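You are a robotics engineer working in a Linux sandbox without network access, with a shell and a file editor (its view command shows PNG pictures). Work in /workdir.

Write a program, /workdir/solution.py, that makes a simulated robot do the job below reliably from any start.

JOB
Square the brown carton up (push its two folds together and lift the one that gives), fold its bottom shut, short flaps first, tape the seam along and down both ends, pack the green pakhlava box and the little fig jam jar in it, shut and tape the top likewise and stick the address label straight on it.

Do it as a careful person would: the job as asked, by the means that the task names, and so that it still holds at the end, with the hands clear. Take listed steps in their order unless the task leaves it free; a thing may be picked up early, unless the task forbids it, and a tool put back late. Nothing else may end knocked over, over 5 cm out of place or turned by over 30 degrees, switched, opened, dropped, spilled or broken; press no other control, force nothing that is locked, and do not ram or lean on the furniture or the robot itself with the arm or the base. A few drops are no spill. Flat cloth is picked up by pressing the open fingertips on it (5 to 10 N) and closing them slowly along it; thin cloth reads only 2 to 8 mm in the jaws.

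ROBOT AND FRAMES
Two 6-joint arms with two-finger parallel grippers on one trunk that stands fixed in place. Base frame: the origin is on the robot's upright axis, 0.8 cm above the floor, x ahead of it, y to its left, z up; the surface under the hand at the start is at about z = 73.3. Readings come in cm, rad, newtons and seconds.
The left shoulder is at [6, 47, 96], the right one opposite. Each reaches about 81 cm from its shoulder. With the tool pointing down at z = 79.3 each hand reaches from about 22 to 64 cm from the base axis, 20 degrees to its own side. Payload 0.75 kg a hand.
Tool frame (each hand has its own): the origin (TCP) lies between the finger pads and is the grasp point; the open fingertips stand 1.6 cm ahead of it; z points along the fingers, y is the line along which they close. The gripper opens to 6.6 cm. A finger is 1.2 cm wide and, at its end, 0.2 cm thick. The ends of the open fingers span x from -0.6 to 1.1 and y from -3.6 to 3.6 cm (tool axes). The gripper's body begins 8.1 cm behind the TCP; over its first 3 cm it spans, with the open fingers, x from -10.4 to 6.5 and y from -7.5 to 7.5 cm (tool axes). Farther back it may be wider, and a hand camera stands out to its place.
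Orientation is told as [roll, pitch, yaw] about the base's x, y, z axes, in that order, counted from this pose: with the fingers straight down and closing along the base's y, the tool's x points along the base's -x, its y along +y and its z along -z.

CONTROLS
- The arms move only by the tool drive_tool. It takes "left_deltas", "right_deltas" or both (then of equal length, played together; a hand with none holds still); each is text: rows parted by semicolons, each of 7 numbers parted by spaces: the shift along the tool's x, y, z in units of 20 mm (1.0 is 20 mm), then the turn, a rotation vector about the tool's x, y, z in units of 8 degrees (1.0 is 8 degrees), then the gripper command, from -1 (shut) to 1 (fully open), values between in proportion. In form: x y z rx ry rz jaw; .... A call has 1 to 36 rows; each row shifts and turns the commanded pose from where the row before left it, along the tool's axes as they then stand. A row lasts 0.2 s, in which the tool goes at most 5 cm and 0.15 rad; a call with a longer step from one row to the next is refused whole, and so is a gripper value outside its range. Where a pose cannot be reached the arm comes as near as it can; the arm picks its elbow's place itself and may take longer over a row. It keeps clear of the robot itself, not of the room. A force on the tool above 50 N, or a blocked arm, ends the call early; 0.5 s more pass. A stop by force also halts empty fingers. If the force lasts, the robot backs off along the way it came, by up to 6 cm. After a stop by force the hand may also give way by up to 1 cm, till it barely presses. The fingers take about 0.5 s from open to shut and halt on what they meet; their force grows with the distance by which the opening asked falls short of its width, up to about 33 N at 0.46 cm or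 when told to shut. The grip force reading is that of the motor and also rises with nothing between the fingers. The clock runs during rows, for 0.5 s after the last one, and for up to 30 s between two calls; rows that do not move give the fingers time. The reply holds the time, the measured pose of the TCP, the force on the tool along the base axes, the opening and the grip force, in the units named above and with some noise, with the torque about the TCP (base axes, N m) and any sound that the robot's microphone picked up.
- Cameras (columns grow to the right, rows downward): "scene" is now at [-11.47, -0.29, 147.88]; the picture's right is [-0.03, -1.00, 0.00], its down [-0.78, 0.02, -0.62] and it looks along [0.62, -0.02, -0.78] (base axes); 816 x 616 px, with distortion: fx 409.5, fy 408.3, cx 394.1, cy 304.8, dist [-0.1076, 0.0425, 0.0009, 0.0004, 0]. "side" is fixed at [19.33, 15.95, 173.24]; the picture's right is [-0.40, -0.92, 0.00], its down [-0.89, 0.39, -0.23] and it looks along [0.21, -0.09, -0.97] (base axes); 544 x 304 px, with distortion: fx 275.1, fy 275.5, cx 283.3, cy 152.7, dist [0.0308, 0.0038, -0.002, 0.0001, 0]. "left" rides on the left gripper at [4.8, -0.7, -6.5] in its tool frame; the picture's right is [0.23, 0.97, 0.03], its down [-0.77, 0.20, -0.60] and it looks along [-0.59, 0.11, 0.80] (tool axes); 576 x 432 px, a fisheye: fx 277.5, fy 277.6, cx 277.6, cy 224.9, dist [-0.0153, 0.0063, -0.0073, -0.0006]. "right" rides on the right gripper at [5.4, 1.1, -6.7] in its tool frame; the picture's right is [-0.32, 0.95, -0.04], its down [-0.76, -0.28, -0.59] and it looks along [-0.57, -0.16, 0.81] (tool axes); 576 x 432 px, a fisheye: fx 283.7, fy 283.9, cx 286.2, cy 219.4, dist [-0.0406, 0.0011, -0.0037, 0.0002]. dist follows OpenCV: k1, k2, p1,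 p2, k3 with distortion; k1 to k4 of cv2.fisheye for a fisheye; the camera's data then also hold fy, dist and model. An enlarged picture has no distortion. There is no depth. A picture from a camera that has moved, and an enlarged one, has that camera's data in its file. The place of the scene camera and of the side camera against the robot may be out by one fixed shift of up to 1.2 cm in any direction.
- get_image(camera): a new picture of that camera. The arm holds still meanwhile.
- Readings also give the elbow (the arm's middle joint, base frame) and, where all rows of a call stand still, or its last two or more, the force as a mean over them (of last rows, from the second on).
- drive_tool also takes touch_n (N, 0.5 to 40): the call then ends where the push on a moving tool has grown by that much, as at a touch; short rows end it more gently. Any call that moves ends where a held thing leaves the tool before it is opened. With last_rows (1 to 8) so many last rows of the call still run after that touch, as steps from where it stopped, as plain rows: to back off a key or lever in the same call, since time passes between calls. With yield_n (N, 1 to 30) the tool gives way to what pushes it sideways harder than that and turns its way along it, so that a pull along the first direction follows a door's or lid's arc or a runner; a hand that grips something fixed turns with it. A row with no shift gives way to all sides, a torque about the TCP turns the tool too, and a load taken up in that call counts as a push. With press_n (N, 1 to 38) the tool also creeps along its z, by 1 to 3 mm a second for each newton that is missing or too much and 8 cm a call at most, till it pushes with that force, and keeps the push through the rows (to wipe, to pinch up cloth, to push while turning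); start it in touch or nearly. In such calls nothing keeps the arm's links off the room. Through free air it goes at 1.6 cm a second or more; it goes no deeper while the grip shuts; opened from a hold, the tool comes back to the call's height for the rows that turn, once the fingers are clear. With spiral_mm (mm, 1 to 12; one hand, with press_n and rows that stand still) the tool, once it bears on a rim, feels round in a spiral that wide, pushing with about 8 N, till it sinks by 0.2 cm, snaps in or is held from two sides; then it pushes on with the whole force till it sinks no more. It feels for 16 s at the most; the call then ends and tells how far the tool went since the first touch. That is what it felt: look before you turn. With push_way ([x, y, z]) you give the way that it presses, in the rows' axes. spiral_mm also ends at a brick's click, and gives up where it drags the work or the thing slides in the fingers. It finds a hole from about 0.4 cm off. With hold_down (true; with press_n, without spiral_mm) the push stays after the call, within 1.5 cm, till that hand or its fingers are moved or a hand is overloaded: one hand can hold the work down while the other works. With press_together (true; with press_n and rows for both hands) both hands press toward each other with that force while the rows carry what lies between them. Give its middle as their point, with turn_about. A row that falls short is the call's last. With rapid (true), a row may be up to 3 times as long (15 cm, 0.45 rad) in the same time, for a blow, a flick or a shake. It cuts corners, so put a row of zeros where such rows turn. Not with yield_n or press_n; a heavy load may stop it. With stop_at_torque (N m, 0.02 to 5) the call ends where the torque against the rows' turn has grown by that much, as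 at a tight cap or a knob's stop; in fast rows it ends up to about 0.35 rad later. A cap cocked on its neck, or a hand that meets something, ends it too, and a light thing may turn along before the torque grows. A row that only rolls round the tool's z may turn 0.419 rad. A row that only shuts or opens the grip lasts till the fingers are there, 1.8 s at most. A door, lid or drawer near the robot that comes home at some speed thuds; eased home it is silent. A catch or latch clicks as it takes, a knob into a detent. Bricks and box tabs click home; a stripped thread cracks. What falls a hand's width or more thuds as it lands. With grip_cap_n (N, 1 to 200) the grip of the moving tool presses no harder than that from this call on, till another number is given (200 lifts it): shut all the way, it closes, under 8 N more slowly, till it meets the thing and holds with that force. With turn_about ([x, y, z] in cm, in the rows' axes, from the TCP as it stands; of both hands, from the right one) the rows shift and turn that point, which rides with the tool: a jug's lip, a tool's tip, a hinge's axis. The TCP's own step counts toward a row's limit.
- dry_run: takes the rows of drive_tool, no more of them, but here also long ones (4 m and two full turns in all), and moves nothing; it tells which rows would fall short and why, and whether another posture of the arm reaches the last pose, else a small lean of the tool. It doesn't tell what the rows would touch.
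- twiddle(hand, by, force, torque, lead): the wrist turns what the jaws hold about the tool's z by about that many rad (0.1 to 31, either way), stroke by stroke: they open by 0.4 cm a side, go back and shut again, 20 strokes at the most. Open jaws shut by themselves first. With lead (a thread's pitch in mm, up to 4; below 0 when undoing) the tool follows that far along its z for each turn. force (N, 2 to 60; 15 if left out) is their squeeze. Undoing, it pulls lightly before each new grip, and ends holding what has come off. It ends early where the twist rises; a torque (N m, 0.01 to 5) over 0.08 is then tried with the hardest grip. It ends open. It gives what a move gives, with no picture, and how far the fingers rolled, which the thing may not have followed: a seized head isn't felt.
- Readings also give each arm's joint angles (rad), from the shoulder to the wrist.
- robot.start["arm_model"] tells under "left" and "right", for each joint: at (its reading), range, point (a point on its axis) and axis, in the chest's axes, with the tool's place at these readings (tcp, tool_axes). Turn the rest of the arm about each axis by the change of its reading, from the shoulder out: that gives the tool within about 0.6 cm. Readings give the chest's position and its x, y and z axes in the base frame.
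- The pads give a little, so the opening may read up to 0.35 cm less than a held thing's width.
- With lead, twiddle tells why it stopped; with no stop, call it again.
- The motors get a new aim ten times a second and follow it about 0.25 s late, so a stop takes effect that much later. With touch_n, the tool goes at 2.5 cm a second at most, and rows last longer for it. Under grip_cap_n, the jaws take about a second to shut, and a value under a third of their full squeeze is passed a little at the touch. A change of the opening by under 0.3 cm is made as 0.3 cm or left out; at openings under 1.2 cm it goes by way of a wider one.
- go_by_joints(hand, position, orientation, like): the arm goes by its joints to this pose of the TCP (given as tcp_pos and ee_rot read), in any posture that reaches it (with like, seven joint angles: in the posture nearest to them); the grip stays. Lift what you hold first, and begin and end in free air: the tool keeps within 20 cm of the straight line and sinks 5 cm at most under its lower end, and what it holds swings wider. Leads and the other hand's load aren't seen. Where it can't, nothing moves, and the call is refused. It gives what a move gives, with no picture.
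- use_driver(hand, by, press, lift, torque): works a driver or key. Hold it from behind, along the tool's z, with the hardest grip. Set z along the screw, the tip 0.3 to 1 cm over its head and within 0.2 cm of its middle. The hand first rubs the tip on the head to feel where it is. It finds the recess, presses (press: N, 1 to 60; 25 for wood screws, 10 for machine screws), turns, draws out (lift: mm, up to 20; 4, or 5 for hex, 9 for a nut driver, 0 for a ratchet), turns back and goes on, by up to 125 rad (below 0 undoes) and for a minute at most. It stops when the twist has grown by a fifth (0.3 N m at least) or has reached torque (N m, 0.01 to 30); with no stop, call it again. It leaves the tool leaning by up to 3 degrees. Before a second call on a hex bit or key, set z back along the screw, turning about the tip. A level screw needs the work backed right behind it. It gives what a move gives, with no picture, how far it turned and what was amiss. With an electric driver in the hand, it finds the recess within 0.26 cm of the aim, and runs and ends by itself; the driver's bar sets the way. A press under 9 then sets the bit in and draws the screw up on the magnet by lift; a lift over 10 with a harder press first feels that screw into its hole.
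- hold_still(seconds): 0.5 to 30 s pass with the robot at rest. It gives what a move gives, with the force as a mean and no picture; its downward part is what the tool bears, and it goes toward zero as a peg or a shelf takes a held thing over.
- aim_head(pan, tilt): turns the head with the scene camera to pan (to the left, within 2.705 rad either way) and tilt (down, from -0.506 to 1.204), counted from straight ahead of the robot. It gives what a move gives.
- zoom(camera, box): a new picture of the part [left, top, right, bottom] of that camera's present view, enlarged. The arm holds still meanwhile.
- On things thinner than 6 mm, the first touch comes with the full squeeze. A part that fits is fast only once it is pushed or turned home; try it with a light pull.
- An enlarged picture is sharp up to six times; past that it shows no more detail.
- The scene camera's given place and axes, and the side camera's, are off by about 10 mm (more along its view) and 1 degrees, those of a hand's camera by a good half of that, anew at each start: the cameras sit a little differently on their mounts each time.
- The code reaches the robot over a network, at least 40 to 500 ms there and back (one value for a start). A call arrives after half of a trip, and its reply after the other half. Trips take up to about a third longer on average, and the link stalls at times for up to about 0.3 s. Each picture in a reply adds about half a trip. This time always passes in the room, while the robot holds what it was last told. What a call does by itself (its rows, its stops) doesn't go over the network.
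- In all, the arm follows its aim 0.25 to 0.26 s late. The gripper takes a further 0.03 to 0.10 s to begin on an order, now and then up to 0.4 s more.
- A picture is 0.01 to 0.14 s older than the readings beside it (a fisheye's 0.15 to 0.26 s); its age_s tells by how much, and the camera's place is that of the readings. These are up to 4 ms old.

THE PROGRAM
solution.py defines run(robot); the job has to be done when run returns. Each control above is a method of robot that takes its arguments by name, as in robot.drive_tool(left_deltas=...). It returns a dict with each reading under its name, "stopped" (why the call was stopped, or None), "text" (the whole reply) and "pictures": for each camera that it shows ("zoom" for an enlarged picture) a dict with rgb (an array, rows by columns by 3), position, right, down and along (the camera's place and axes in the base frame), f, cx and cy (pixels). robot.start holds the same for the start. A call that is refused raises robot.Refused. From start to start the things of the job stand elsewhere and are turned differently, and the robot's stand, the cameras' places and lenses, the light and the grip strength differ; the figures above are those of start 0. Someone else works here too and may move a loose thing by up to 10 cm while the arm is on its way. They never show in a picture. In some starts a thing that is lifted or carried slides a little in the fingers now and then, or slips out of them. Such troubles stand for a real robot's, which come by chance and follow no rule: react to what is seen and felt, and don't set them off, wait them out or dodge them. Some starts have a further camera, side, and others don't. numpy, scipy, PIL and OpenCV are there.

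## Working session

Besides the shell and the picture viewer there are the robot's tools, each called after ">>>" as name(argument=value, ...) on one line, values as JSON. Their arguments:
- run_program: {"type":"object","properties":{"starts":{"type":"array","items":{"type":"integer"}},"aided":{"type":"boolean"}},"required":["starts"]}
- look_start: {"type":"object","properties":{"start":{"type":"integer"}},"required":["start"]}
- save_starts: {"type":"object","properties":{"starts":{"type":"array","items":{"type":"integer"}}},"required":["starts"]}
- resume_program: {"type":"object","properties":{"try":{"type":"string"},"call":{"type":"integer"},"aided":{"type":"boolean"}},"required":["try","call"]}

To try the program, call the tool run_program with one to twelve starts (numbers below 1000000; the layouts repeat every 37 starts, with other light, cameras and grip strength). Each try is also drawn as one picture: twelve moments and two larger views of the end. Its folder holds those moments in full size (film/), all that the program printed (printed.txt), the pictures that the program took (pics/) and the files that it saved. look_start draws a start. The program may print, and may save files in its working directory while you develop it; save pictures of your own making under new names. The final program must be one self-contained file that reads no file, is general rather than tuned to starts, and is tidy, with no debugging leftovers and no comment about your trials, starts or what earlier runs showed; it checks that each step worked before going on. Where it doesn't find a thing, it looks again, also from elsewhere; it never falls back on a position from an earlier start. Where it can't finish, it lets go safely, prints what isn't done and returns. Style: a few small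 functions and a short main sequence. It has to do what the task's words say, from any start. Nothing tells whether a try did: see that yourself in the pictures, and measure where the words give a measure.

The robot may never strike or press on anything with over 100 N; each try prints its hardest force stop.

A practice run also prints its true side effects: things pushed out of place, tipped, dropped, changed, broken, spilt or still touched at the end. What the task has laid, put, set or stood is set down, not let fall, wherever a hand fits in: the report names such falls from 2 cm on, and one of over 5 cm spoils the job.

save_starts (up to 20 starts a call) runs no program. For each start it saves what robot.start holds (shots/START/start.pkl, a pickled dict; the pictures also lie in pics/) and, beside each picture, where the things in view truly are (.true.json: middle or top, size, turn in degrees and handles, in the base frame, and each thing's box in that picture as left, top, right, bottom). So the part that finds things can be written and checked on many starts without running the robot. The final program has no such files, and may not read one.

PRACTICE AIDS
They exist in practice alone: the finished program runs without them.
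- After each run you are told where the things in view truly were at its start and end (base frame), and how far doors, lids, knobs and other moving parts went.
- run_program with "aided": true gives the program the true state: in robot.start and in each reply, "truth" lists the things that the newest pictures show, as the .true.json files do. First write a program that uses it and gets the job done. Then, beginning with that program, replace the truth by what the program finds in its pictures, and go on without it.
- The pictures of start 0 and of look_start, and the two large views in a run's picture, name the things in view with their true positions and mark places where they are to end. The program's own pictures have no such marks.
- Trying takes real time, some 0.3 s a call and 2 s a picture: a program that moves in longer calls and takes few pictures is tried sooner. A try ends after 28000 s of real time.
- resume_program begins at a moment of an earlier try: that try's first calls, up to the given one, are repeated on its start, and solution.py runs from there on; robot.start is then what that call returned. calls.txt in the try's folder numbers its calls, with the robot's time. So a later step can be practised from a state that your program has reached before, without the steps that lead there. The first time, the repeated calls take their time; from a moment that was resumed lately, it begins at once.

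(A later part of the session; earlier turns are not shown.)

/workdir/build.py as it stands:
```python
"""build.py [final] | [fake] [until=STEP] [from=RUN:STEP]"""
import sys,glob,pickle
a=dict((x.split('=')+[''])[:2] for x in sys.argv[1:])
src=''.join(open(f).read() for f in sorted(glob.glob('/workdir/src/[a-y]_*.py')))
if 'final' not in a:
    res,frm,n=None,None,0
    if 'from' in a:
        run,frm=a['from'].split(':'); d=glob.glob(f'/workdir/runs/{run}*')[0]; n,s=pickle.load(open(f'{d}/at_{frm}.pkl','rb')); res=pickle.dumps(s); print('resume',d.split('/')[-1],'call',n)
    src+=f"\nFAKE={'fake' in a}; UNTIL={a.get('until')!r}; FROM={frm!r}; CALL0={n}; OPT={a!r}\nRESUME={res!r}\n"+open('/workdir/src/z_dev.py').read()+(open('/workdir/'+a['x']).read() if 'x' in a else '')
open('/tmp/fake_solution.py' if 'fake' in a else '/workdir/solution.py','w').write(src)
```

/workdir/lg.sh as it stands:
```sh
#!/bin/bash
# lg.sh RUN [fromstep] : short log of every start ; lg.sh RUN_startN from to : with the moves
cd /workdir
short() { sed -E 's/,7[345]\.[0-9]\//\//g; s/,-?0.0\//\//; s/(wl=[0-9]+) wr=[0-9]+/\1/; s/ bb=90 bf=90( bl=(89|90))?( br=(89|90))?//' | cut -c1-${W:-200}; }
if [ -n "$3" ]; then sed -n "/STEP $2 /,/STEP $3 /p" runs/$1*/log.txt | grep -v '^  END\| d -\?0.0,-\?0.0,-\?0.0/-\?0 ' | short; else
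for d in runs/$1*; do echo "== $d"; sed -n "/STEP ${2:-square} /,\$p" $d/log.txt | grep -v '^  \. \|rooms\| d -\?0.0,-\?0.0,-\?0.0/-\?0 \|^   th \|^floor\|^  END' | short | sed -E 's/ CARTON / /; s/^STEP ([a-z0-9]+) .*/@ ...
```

>>> run_program(starts=[21,95,60,87], aided=true)

```text
start 21: the program ran to its end; ended at 262 s after 115 calls; force stops 0; side effects: none; picture: runs/113_start21/film.png
truly, at the start (base frame, cm): brown carton middle [47.4, -15.6, 74.0], turned -106.0 degrees; green pakhlava box middle [37.4, 21.2, 75.6], turned -1.0 degrees; brown carton inside top [43.1, -14.4, 81.7], turned -106.0 degrees; little fig jam jar middle [35.3, 10.2, 76.4], turned -99.0 degrees; address label middle [56.9, 21.5, 81.4], turned -91.0 degrees; brown carton back bottom flap middle [34.7, -27.6, 75.0], turned to 0.0 degrees (shut 90.0, open 0.0); brown carton front bottom flap middle [38.8, -13.1, 74.0], turned to 0.0 degrees (shut 90.0, open 0.0); brown carton left bottom flap middle [40.2, -9.9, 74.7], turned to 0.0 degrees (shut 90.0, open 0.0); brown carton back wall middle [43.3, -30.0, 75.0], turned to 178.0 degrees (shut 90.0, open 0.0); brown carton left wall middle [48.4, -12.2, 74.7], turned to 2.0 degrees (shut 90.0, open 0.0); label feeder middle [59.5, 21.4, 77.6], turned -91.0 degrees; brown carton back top flap middle [51.8, -32.4, 75.0], turned to 0.0 degrees (shut 90.0, open 0.0); brown carton front top flap middle [55.9, -18.0, 74.0], turned to 0.0 degrees (shut 90.0, open 0.0); brown carton left top flap middle [56.5, -14.5, 74.7], turned to 0.0 degrees (shut 90.0, open 0.0)
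truly, at the end (base frame, cm): brown carton middle [36.5, -19.0, 86.5], turned -60.0 degrees; green pakhlava box middle [37.4, 21.2, 75.6], turned -1.0 degrees; brown carton inside top [43.2, -15.2, 91.0], turned -60.0 degrees; little fig jam jar middle [45.0, 34.0, 76.4], turned -69.0 degrees; address label middle [56.9, 21.5, 81.4], turned -91.0 degrees; brown carton left bottom flap middle [37.1, -4.6, 95.0], turned to 0.0 degrees (shut 90.0, open 0.0); brown carton right bottom flap middle [48.2, -24.0, 95.0], turned to 0.0 degrees (shut 90.0, open 0.0); brown carton left wall middle [37.1, -4.6, 86.5], turned to 97.9 degrees (shut 90.0, open 0.0); brown carton right wall middle [48.2, -24.0, 86.5], turned to 97.9 degrees (shut 90.0, open 0.0); brown carton left top flap middle [37.1, -4.6, 78.0], turned to 0.2 degrees (shut 90.0, open 0.0); brown carton right top flap middle [48.2, -24.0, 78.0], turned to -0.1 degrees (shut 90.0, open 0.0); brown carton back bottom flap middle [48.8, -9.6, 95.4], turned to 0.0 degrees (shut 90.0, open 0.0); brown carton back wall middle [48.8, -9.6, 86.5], turned to 82.1 degrees (shut 90.0, open 0.0); brown carton front bottom flap middle [36.5, -19.0, 95.4], turned to 0.1 degrees (shut 90.0, open 0.0); brown carton back top flap middle [48.7, -9.7, 77.6], turned to 1.8 degrees (shut 90.0, open 0.0); brown carton front top flap middle [36.5, -19.0, 77.6], turned to 0.1 degrees (shut 90.0, open 0.0)
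truly, parts that move: brown carton back bottom flap turns from 90 (shut) to 0 (open) degrees: 0 at the start, 0 to 0 on the way, 0 at the end; brown carton front bottom flap turns from 90 (shut) to 0 (open) degrees: 0 at the start, 0 to 0.1 on the way, 0.1 at the end; brown carton left bottom flap turns from 90 (shut) to 0 (open) degrees: 0 at the start, 0 to 0 on the way, 0 at the end; brown carton back wall turns from 90 (shut) to 0 (open) degrees: 178 at the start, 45 to 178 on the way, 82.1 at the end; brown carton left wall turns from 90 (shut) to 0 (open) degrees: 2 at the start, 2 to 135 on the way, 97.9 at the end; brown carton back top flap turns from 90 (shut) to 0 (open) degrees: 0 at the start, 0 to 2.5 on the way, 1.8 at the end; brown carton front top flap turns from 90 (shut) to 0 (open) degrees: 0 at the start, 0 to 0.1 on the way, 0.1 at the end; brown carton left top flap turns from 90 (shut) to 0 (open) degrees: 0 at the start, 0 to 0.2 on the way, 0.2 at the end

start 95: the program ran to its end; ended at 290 s after 116 calls; force stops 0; side effects: none; picture: runs/113_start95/film.png
truly, at the start (base frame, cm): green pakhlava box middle [37.4, 21.2, 75.6], turned -1.0 degrees; brown carton inside top [43.1, -14.4, 81.7], turned -106.0 degrees; little fig jam jar middle [35.3, 10.2, 76.4], turned -99.0 degrees; address label middle [56.9, 21.5, 81.4], turned -91.0 degrees; brown carton left bottom flap middle [40.2, -9.9, 74.7], turned to 0.0 degrees (shut 90.0, open 0.0); brown carton front bottom flap middle [38.8, -13.1, 74.0], turned to 0.0 degrees (shut 90.0, open 0.0); brown carton back bottom flap middle [34.7, -27.6, 75.0], turned to 0.0 degrees (shut 90.0, open 0.0); brown carton left wall middle [48.4, -12.2, 74.7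], turned to 2.0 degrees (shut 90.0, open 0.0); label feeder middle [59.5, 21.4, 77.6], turned -91.0 degrees; brown carton back wall middle [43.3, -30.0, 75.0], turned to 178.0 degrees (shut 90.0, open 0.0); brown carton left top flap middle [56.5, -14.5, 74.7], turned to 0.0 degrees (shut 90.0, open 0.0); brown carton front top flap middle [55.9, -18.0, 74.0], turned to 0.0 degrees (shut 90.0, open 0.0); brown carton back top flap middle [51.8, -32.4, 75.0], turned to 0.0 degrees (shut 90.0, open 0.0)
truly, at the end (base frame, cm): brown carton middle [36.2, -18.4, 86.5], turned -58.0 degrees; green pakhlava box middle [37.4, 21.2, 75.6], turned -1.0 degrees; brown carton inside top [42.7, -14.3, 91.0], turned -58.0 degrees; little fig jam jar middle [44.6, 33.8, 76.4], turned -70.0 degrees; address label middle [56.9, 21.5, 81.4], turned -91.0 degrees; brown carton left bottom flap middle [36.7, -4.7, 95.0], turned to -0.0 degrees (shut 90.0, open 0.0); brown carton right bottom flap middle [48.6, -23.7, 95.0], turned to -0.0 degrees (shut 90.0, open 0.0); brown carton left wall middle [36.7, -4.7, 86.5], turned to 90.8 degrees (shut 90.0, open 0.0); brown carton right wall middle [48.6, -23.7, 86.5], turned to 90.8 degrees (shut 90.0, open 0.0); brown carton left top flap middle [36.8, -4.7, 78.0], turned to 0.4 degrees (shut 90.0, open 0.0); brown carton right top flap middle [48.6, -23.7, 78.0], turned to -0.1 degrees (shut 90.0, open 0.0); brown carton back bottom flap middle [49.1, -10.0, 95.4], turned to 0.0 degrees (shut 90.0, open 0.0); brown carton back wall middle [49.1, -10.0, 86.5], turned to 89.2 degrees (shut 90.0, open 0.0); brown carton front bottom flap middle [36.2, -18.4, 95.4], turned to 0.0 degrees (shut 90.0, open 0.0); brown carton back top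 flap middle [49.0, -10.1, 77.6], turned to 1.5 degrees (shut 90.0, open 0.0); brown carton front top flap middle [36.2, -18.4, 77.6], turned to -0.1 degrees (shut 90.0, open 0.0)
truly, parts that move: brown carton left bottom flap turns from 90 (shut) to 0 (open) degrees: 0 at the start, 0 to 0 on the way, -0 at the end; brown carton front bottom flap turns from 90 (shut) to 0 (open) degrees: 0 at the start, 0 to 0 on the way, 0 at the end; brown carton back bottom flap turns from 90 (shut) to 0 (open) degrees: 0 at the start, 0 to 0 on the way, 0 at the end; brown carton left wall turns from 90 (shut) to 0 (open) degrees: 2 at the start, 2 to 135 on the way, 90.8 at the end; brown carton back wall turns from 90 (shut) to 0 (open) degrees: 178 at the start, 45 to 178 on the way, 89.2 at the end; brown carton left top flap turns from 90 (shut) to 0 (open) degrees: 0 at the start, 0 to 0.4 on the way, 0.4 at the end; brown carton front top flap turns from 90 (shut) to 0 (open) degrees: 0 at the start, -0.1 to 0 on the way, -0.1 at the end; brown carton back top flap turns from 90 (shut) to 0 (open) degrees: 0 at the start, 0 to 3.8 on the way, 1.5 at the end

start 60: the program ran to its end; ended at 283 s after 109 calls; force stops 0; side effects: none; picture: runs/113_start60/film.png
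truly, at the start (base frame, cm): brown carton middle [38.2, -12.2, 74.4], turned -86.0 degrees; green pakhlava box middle [39.5, 27.7, 76.0], turned 5.0 degrees; brown carton inside top [33.8, -12.5, 82.1], turned -86.0 degrees; little fig jam jar middle [42.4, 11.6, 76.7], turned -65.0 degrees; address label middle [59.6, 16.9, 81.8], turned -68.0 degrees; brown carton left bottom flap middle [29.5, -9.3, 75.1], turned to 0.0 degrees (shut 90.0, open 0.0); brown carton left wall middle [38.0, -8.7, 75.1], turned to 2.0 degrees (shut 90.0, open 0.0); brown carton front bottom flap middle [29.4, -12.8, 74.4], turned to 0.0 degrees (shut 90.0, open 0.0); brown carton left top flap middle [46.4, -8.0, 75.1], turned to 0.0 degrees (shut 90.0, open 0.0); brown carton front top flap middle [47.1, -11.5, 74.4], turned to 0.0 degrees (shut 90.0, open 0.0); brown carton back wall middle [39.3, -27.1, 75.4], turned to 178.0 degrees (shut 90.0, open 0.0); brown carton back bottom flap middle [30.5, -27.8, 75.4], turned to 0.0 degrees (shut 90.0, open 0.0); brown carton back top flap middle [48.2, -26.4, 75.4], turned to 0.0 degrees (shut 90.0, open 0.0); label feeder middle [62.0, 17.8, 78.0], turned -68.0 degrees
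truly, at the end (base frame, cm): brown carton middle [34.3, -18.3, 86.9], turned -56.0 degrees; green pakhlava box middle [39.5, 27.7, 76.0], turned 5.0 degrees; brown carton inside top [40.7, -14.0, 91.4], turned -56.0 degrees; little fig jam jar middle [42.4, 11.6, 76.7], turned -65.0 degrees; address label middle [59.6, 16.9, 81.8], turned -68.0 degrees; brown carton left bottom flap middle [33.9, -4.1, 95.4], turned to -0.0 degrees (shut 90.0, open 0.0); brown carton right bottom flap middle [46.4, -22.7, 95.4], turned to 0.0 degrees (shut 90.0, open 0.0); brown carton left wall middle [33.9, -4.1, 86.9], turned to 96.1 degrees (shut 90.0, open 0.0); brown carton right wall middle [46.5, -22.6, 86.9], turned to 96.1 degrees (shut 90.0, open 0.0); brown carton left top flap middle [33.9, -4.1, 78.4], turned to -0.0 degrees (shut 90.0, open 0.0); brown carton right top flap middle [46.4, -22.7, 78.4], turned to 0.0 degrees (shut 90.0, open 0.0); brown carton back bottom flap middle [46.1, -8.5, 95.8], turned to 0.1 degrees (shut 90.0, open 0.0); brown carton back wall middle [46.1, -8.5, 86.9], turned to 83.9 degrees (shut 90.0, open 0.0); brown carton front bottom flap middle [34.3, -18.3, 95.8], turned to 0.0 degrees (shut 90.0, open 0.0); brown carton back top flap middle [46.0, -8.5, 78.0], turned to 1.1 degrees (shut 90.0, open 0.0); brown carton front top flap middle [34.3, -18.3, 78.0], turned to -0.3 degrees (shut 90.0, open 0.0)
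truly, parts that move: brown carton left bottom flap turns from 90 (shut) to 0 (open) degrees: 0 at the start, 0 to 0 on the way, -0 at the end; brown carton left wall turns from 90 (shut) to 0 (open) degrees: 2 at the start, 2 to 135 on the way, 96.1 at the end; brown carton front bottom flap turns from 90 (shut) to 0 (open) degrees: 0 at the start, 0 to 0 on the way, 0 at the end; brown carton left top flap turns from 90 (shut) to 0 (open) degrees: 0 at the start, 0 to 0 on the way, -0 at the end; brown carton front top flap turns from 90 (shut) to 0 (open) degrees: 0 at the start, -0.3 to 0 on the way, -0.3 at the end; brown carton back wall turns from 90 (shut) to 0 (open) degrees: 178 at the start, 45 to 178 on the way, 83.9 at the end; brown carton back bottom flap turns from 90 (shut) to 0 (open) degrees: 0 at the start, 0 to 0.1 on the way, 0.1 at the end; brown carton back top flap turns from 90 (shut) to 0 (open) degrees: 0 at the start, 0 to 1.1 on the way, 1.1 at the end

start 87: the program ran to its end; ended at 283 s after 112 calls; force stops 0; side effects: none; picture: runs/113_start87/film.png
truly, at the start (base frame, cm): brown carton middle [47.1, -12.5, 74.9], turned -80.0 degrees; green pakhlava box middle [45.2, 28.7, 76.5], turned -8.0 degrees; brown carton inside top [42.7, -13.3, 82.6], turned -80.0 degrees; little fig jam jar middle [46.3, 12.4, 77.3], turned -118.0 degrees; address label middle [58.4, 23.8, 82.2], turned -89.0 degrees; brown carton left bottom flap middle [38.1, -10.6, 75.6], turned to 0.0 degrees (shut 90.0, open 0.0); brown carton front bottom flap middle [38.4, -14.1, 74.9], turned to 0.0 degrees (shut 90.0, open 0.0); brown carton back bottom flap middle [41.0, -28.9, 75.8], turned to 0.0 degrees (shut 90.0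, open 0.0); brown carton left wall middle [46.5, -9.1, 75.6], turned to 2.0 degrees (shut 90.0, open 0.0); brown carton back wall middle [49.8, -27.3, 75.8], turned to 178.0 degrees (shut 90.0, open 0.0); brown carton left top flap middle [54.9, -7.6, 75.6], turned to 0.0 degrees (shut 90.0, open 0.0); brown carton front top flap middle [55.9, -11.0, 74.9], turned to 0.0 degrees (shut 90.0, open 0.0); label feeder middle [61.0, 23.8, 78.5], turned -89.0 degrees; brown carton back top flap middle [58.5, -25.7, 75.8], turned to 0.0 degrees (shut 90.0, open 0.0)
truly, at the end (base frame, cm): brown carton middle [37.8, -19.4, 87.4], turned -59.0 degrees; green pakhlava box middle [45.2, 28.7, 76.5], turned -8.0 degrees; brown carton inside top [44.4, -15.5, 91.8], turned -59.0 degrees; little fig jam jar middle [46.3, 12.4, 77.3], turned -118.0 degrees; address label middle [58.4, 23.8, 82.2], turned -89.0 degrees; brown carton right bottom flap middle [49.0, -23.6, 95.9], turned to 0.0 degrees (shut 90.0, open 0.0); brown carton left bottom flap middle [37.5, -4.4, 95.9], turned to 0.0 degrees (shut 90.0, open 0.0); brown carton right wall middle [49.0, -23.6, 87.4], turned to 104.2 degrees (shut 90.0, open 0.0); brown carton left wall middle [37.5, -4.4, 87.4], turned to 104.2 degrees (shut 90.0, open 0.0); brown carton right top flap middle [49.0, -23.6, 78.9], turned to -0.1 degrees (shut 90.0, open 0.0); brown carton left top flap middle [37.5, -4.4, 78.9], turned to 0.4 degrees (shut 90.0, open 0.0); brown carton front bottom flap middle [37.8, -19.4, 96.3], turned to 0.0 degrees (shut 90.0, open 0.0); brown carton back bottom flap middle [48.7, -8.6, 96.3], turned to 0.0 degrees (shut 90.0, open 0.0); brown carton back wall middle [48.7, -8.6, 87.4], turned to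 75.8 degrees (shut 90.0, open 0.0); brown carton back top flap middle [48.6, -8.7, 78.5], turned to 1.7 degrees (shut 90.0, open 0.0); brown carton front top flap middle [37.8, -19.4, 78.5], turned to 1.1 degrees (shut 90.0, open 0.0)
truly, parts that move: brown carton left bottom flap turns from 90 (shut) to 0 (open) degrees: 0 at the start, 0 to 0 on the way, 0 at the end; brown carton front bottom flap turns from 90 (shut) to 0 (open) degrees: 0 at the start, 0 to 0 on the way, 0 at the end; brown carton back bottom flap turns from 90 (shut) to 0 (open) degrees: 0 at the start, 0 to 0 on the way, 0 at the end; brown carton left wall turns from 90 (shut) to 0 (open) degrees: 2 at the start, 2 to 135 on the way, 104.2 at the end; brown carton back wall turns from 90 (shut) to 0 (open) degrees: 178 at the start, 45 to 178 on the way, 75.8 at the end; brown carton left top flap turns from 90 (shut) to 0 (open) degrees: 0 at the start, 0 to 0.4 on the way, 0.4 at the end; brown carton front top flap turns from 90 (shut) to 0 (open) degrees: 0 at the start, 0 to 1.1 on the way, 1.1 at the end; brown carton back top flap turns from 90 (shut) to 0 (open) degrees: 0 at the start, 0 to 1.8 on the way, 1.7 at the end
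```

```bash
cd /workdir; for s in 21 95 60 87; do echo "== $s $(grep -h '^  work' runs/113_start$s/log.txt | head -1 | sed -E 's/.*table ([0-9.]+).*/\1/')"; grep -h 'touch_down' runs/113_start$s/log.txt | sed -E 's/.* ([lr]) e=[^,]+,[^,]+,([^ ]+) r[0-9]+ F=[^,]+,[^,]+,([^ ]+) .*/\1\2:\3/' | tr '\n' ' '; echo; W=120 ./lg.sh 113_start$s square bshort | grep -A1 'draw_nearer:\|RETRY' | grep 'SEE\|RETRY'; grep 'rooms open' runs/113_start$s/log.txt; done
```

```text
== 21 73.91
l-0.4:1 l-0.3:3 l-0.3:1 l-0.1:2 l-0.3:2 l-0.3:2 l-0.5:4 l-0.1:3 l0.2:8 l0.2:2 l0.0:2 l0.2:3 l0.2:7 l0.5:10 r0.1:3 r0.0:2 r0.1:5 r0.2:9 r0.5:24 
  75 SEE carton s q1.13 39.1,-20.2/-101 d -0.8,-0.6/-6 v -1 err -0.2,0.1/0.3 
  rooms open_carton 0 4.5,7.2,7.0,2.5
== 95 73.80
l0.0:2 l-0.2:2 l-0.0:2 l-0.3:2 l-0.3:3 l-0.0:2 l-0.2:2 l-0.1:4 l0.1:8 l0.2:9 l0.6:11 l0.1:3 l-0.0:4 l-0.0:4 l0.2:8 l0.4:12 r0.0:4 r0.1:3 r0.2:3 r0.3:14 
  77 SEE carton s q1.11 39.0,-20.1/-101 d -0.8,-0.7/-6 v 2 err -0.2,0.1/0.4 
  rooms open_carton 0 4.5,7.2,7.0,2.4
== 60 74.39
l-0.1:3 l-0.0:3 l0.1:2 l0.1:3 l-0.1:3 l-0.0:6 l0.2:7 l0.5:17 l0.1:3 l-0.0:2 l0.0:3 l0.2:7 l0.5:12 r0.0:3 r0.0:4 r-0.0:2 r0.1:3 r0.2:10 r0.5:18 
  rooms open_carton 7 1.9,2.2,5.2,2.3
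== 87 75.06
l-0.1:3 l0.1:3 l-0.1:3 l-0.0:5 l0.3:7 l0.6:12 l0.1:4 l-0.1:3 l0.0:4 l0.2:6 l0.5:12 r0.1:4 r0.1:3 r0.1:3 r0.1:4 r0.3:8 r0.5:14 
  71 SEE carton s q1.25 41.3,-20.7/-75 d -1.0,-0.6/-7 v 1 err -0.6,-0.5/-1.4 
  rooms open_carton 0 3.7,4.7,7.0,4.3
```

```bash
cd /workdir && cp -r src src_113 && python3 build.py && cat dev/sm.py | head -40
```

```text
"""sm.py RUN [t]: summary; t = with tape passes"""
import sys,glob,re,math
for d in sorted(glob.glob('/workdir/runs/'+sys.argv[1]+'*'),key=lambda d:(d.split('_start')[0],int(re.findall(r'start(\d+)',d)[0]))):
    q={};err={};ev=[];tape=[];step='';hand=[];moved=[];tmin=9
    for l in open(d+'/log.txt'):
        w=l.split()
        if not w: continue
        if w[0]=='STEP': step=w[1]
        elif w[0] in('RETRY','FAILED','DONE','hook'): ev.append(step+': '+re.sub(r'the move was cut short: |; the commanded pose is now the measured one|\(the readings are from after the stop\)','',' '.join(w))[:150])
        elif len(w)>1 and w[1]=='SEE':
            v=float(w[4][1:]); th={'carton':.7,'gun':.85}.get(w[2],1)
            if v>th:
                q[w[2]]=min(q.get(w[2],9),v)
                if 'err' in w:
                    e=[float(x) for x in re.split('[,/]',w[w.index('err')+1])]; err[w[2]]=max(err.get(w[2],0),math.hypot(*e[:2]))
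                dd=[float(x) for x in re.split('[,/]',w[7])]
                if step!='survey' and (math.hypot(*dd[:2])>2.5 or abs(dd[3])>7): moved.append(f'{step}@{w[0]} {w[2]} {dd[0]},{dd[1]}/{dd[3]:.0f}')
            if v<=th or w[3]!='s': hand.append(f'{step}@{w[0]} {w[2]} {w[3]} {v}')
        elif w[0]=='work': work=re.sub(r',7\d\.\d/','/',' '.join(w[:8]))
        elif w[0]=='LABEL': ev.append(' '.join(w))
        elif w[0]=='gun:': tape.append(f'{step} {w[2]}/{w[4]}')
        elif w[0]=='.' and w[2].startswith('roll:'):
            h=l.split('heard:')[1] if 'heard' in l else ''; tape[-1]+=' '+re.sub('[ ,\n]','',h.replace('rip','R').replace('snap','S'))
        elif w[0]=='roller': x=w[1].split(','); tape[-1]+=f'[{x[0]},{x[2]}]'
        elif w[0]=='TAPE':
            if w[-1]=='True': tmin=min(tmin,float(w[2]))
            else: ev.append('no tape at '+w[1])
    print('==',d.split('/')[-1],globals().get('work',''),'| q',' '.join(f'{k[0]}{v}' for k,v in q.items()),'tape',tmin,*(['err',' '.join(f'{k[0]}{v:.1f}' for k,v in err.items())] if err else []))
    for n,x in(('views',hand),('moved',moved),('',ev)):
        if x: print('  ',n,'; '.join(x))
    if len(sys.argv)>2: print(*['    '+t for t in tape],sep='\n')
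```

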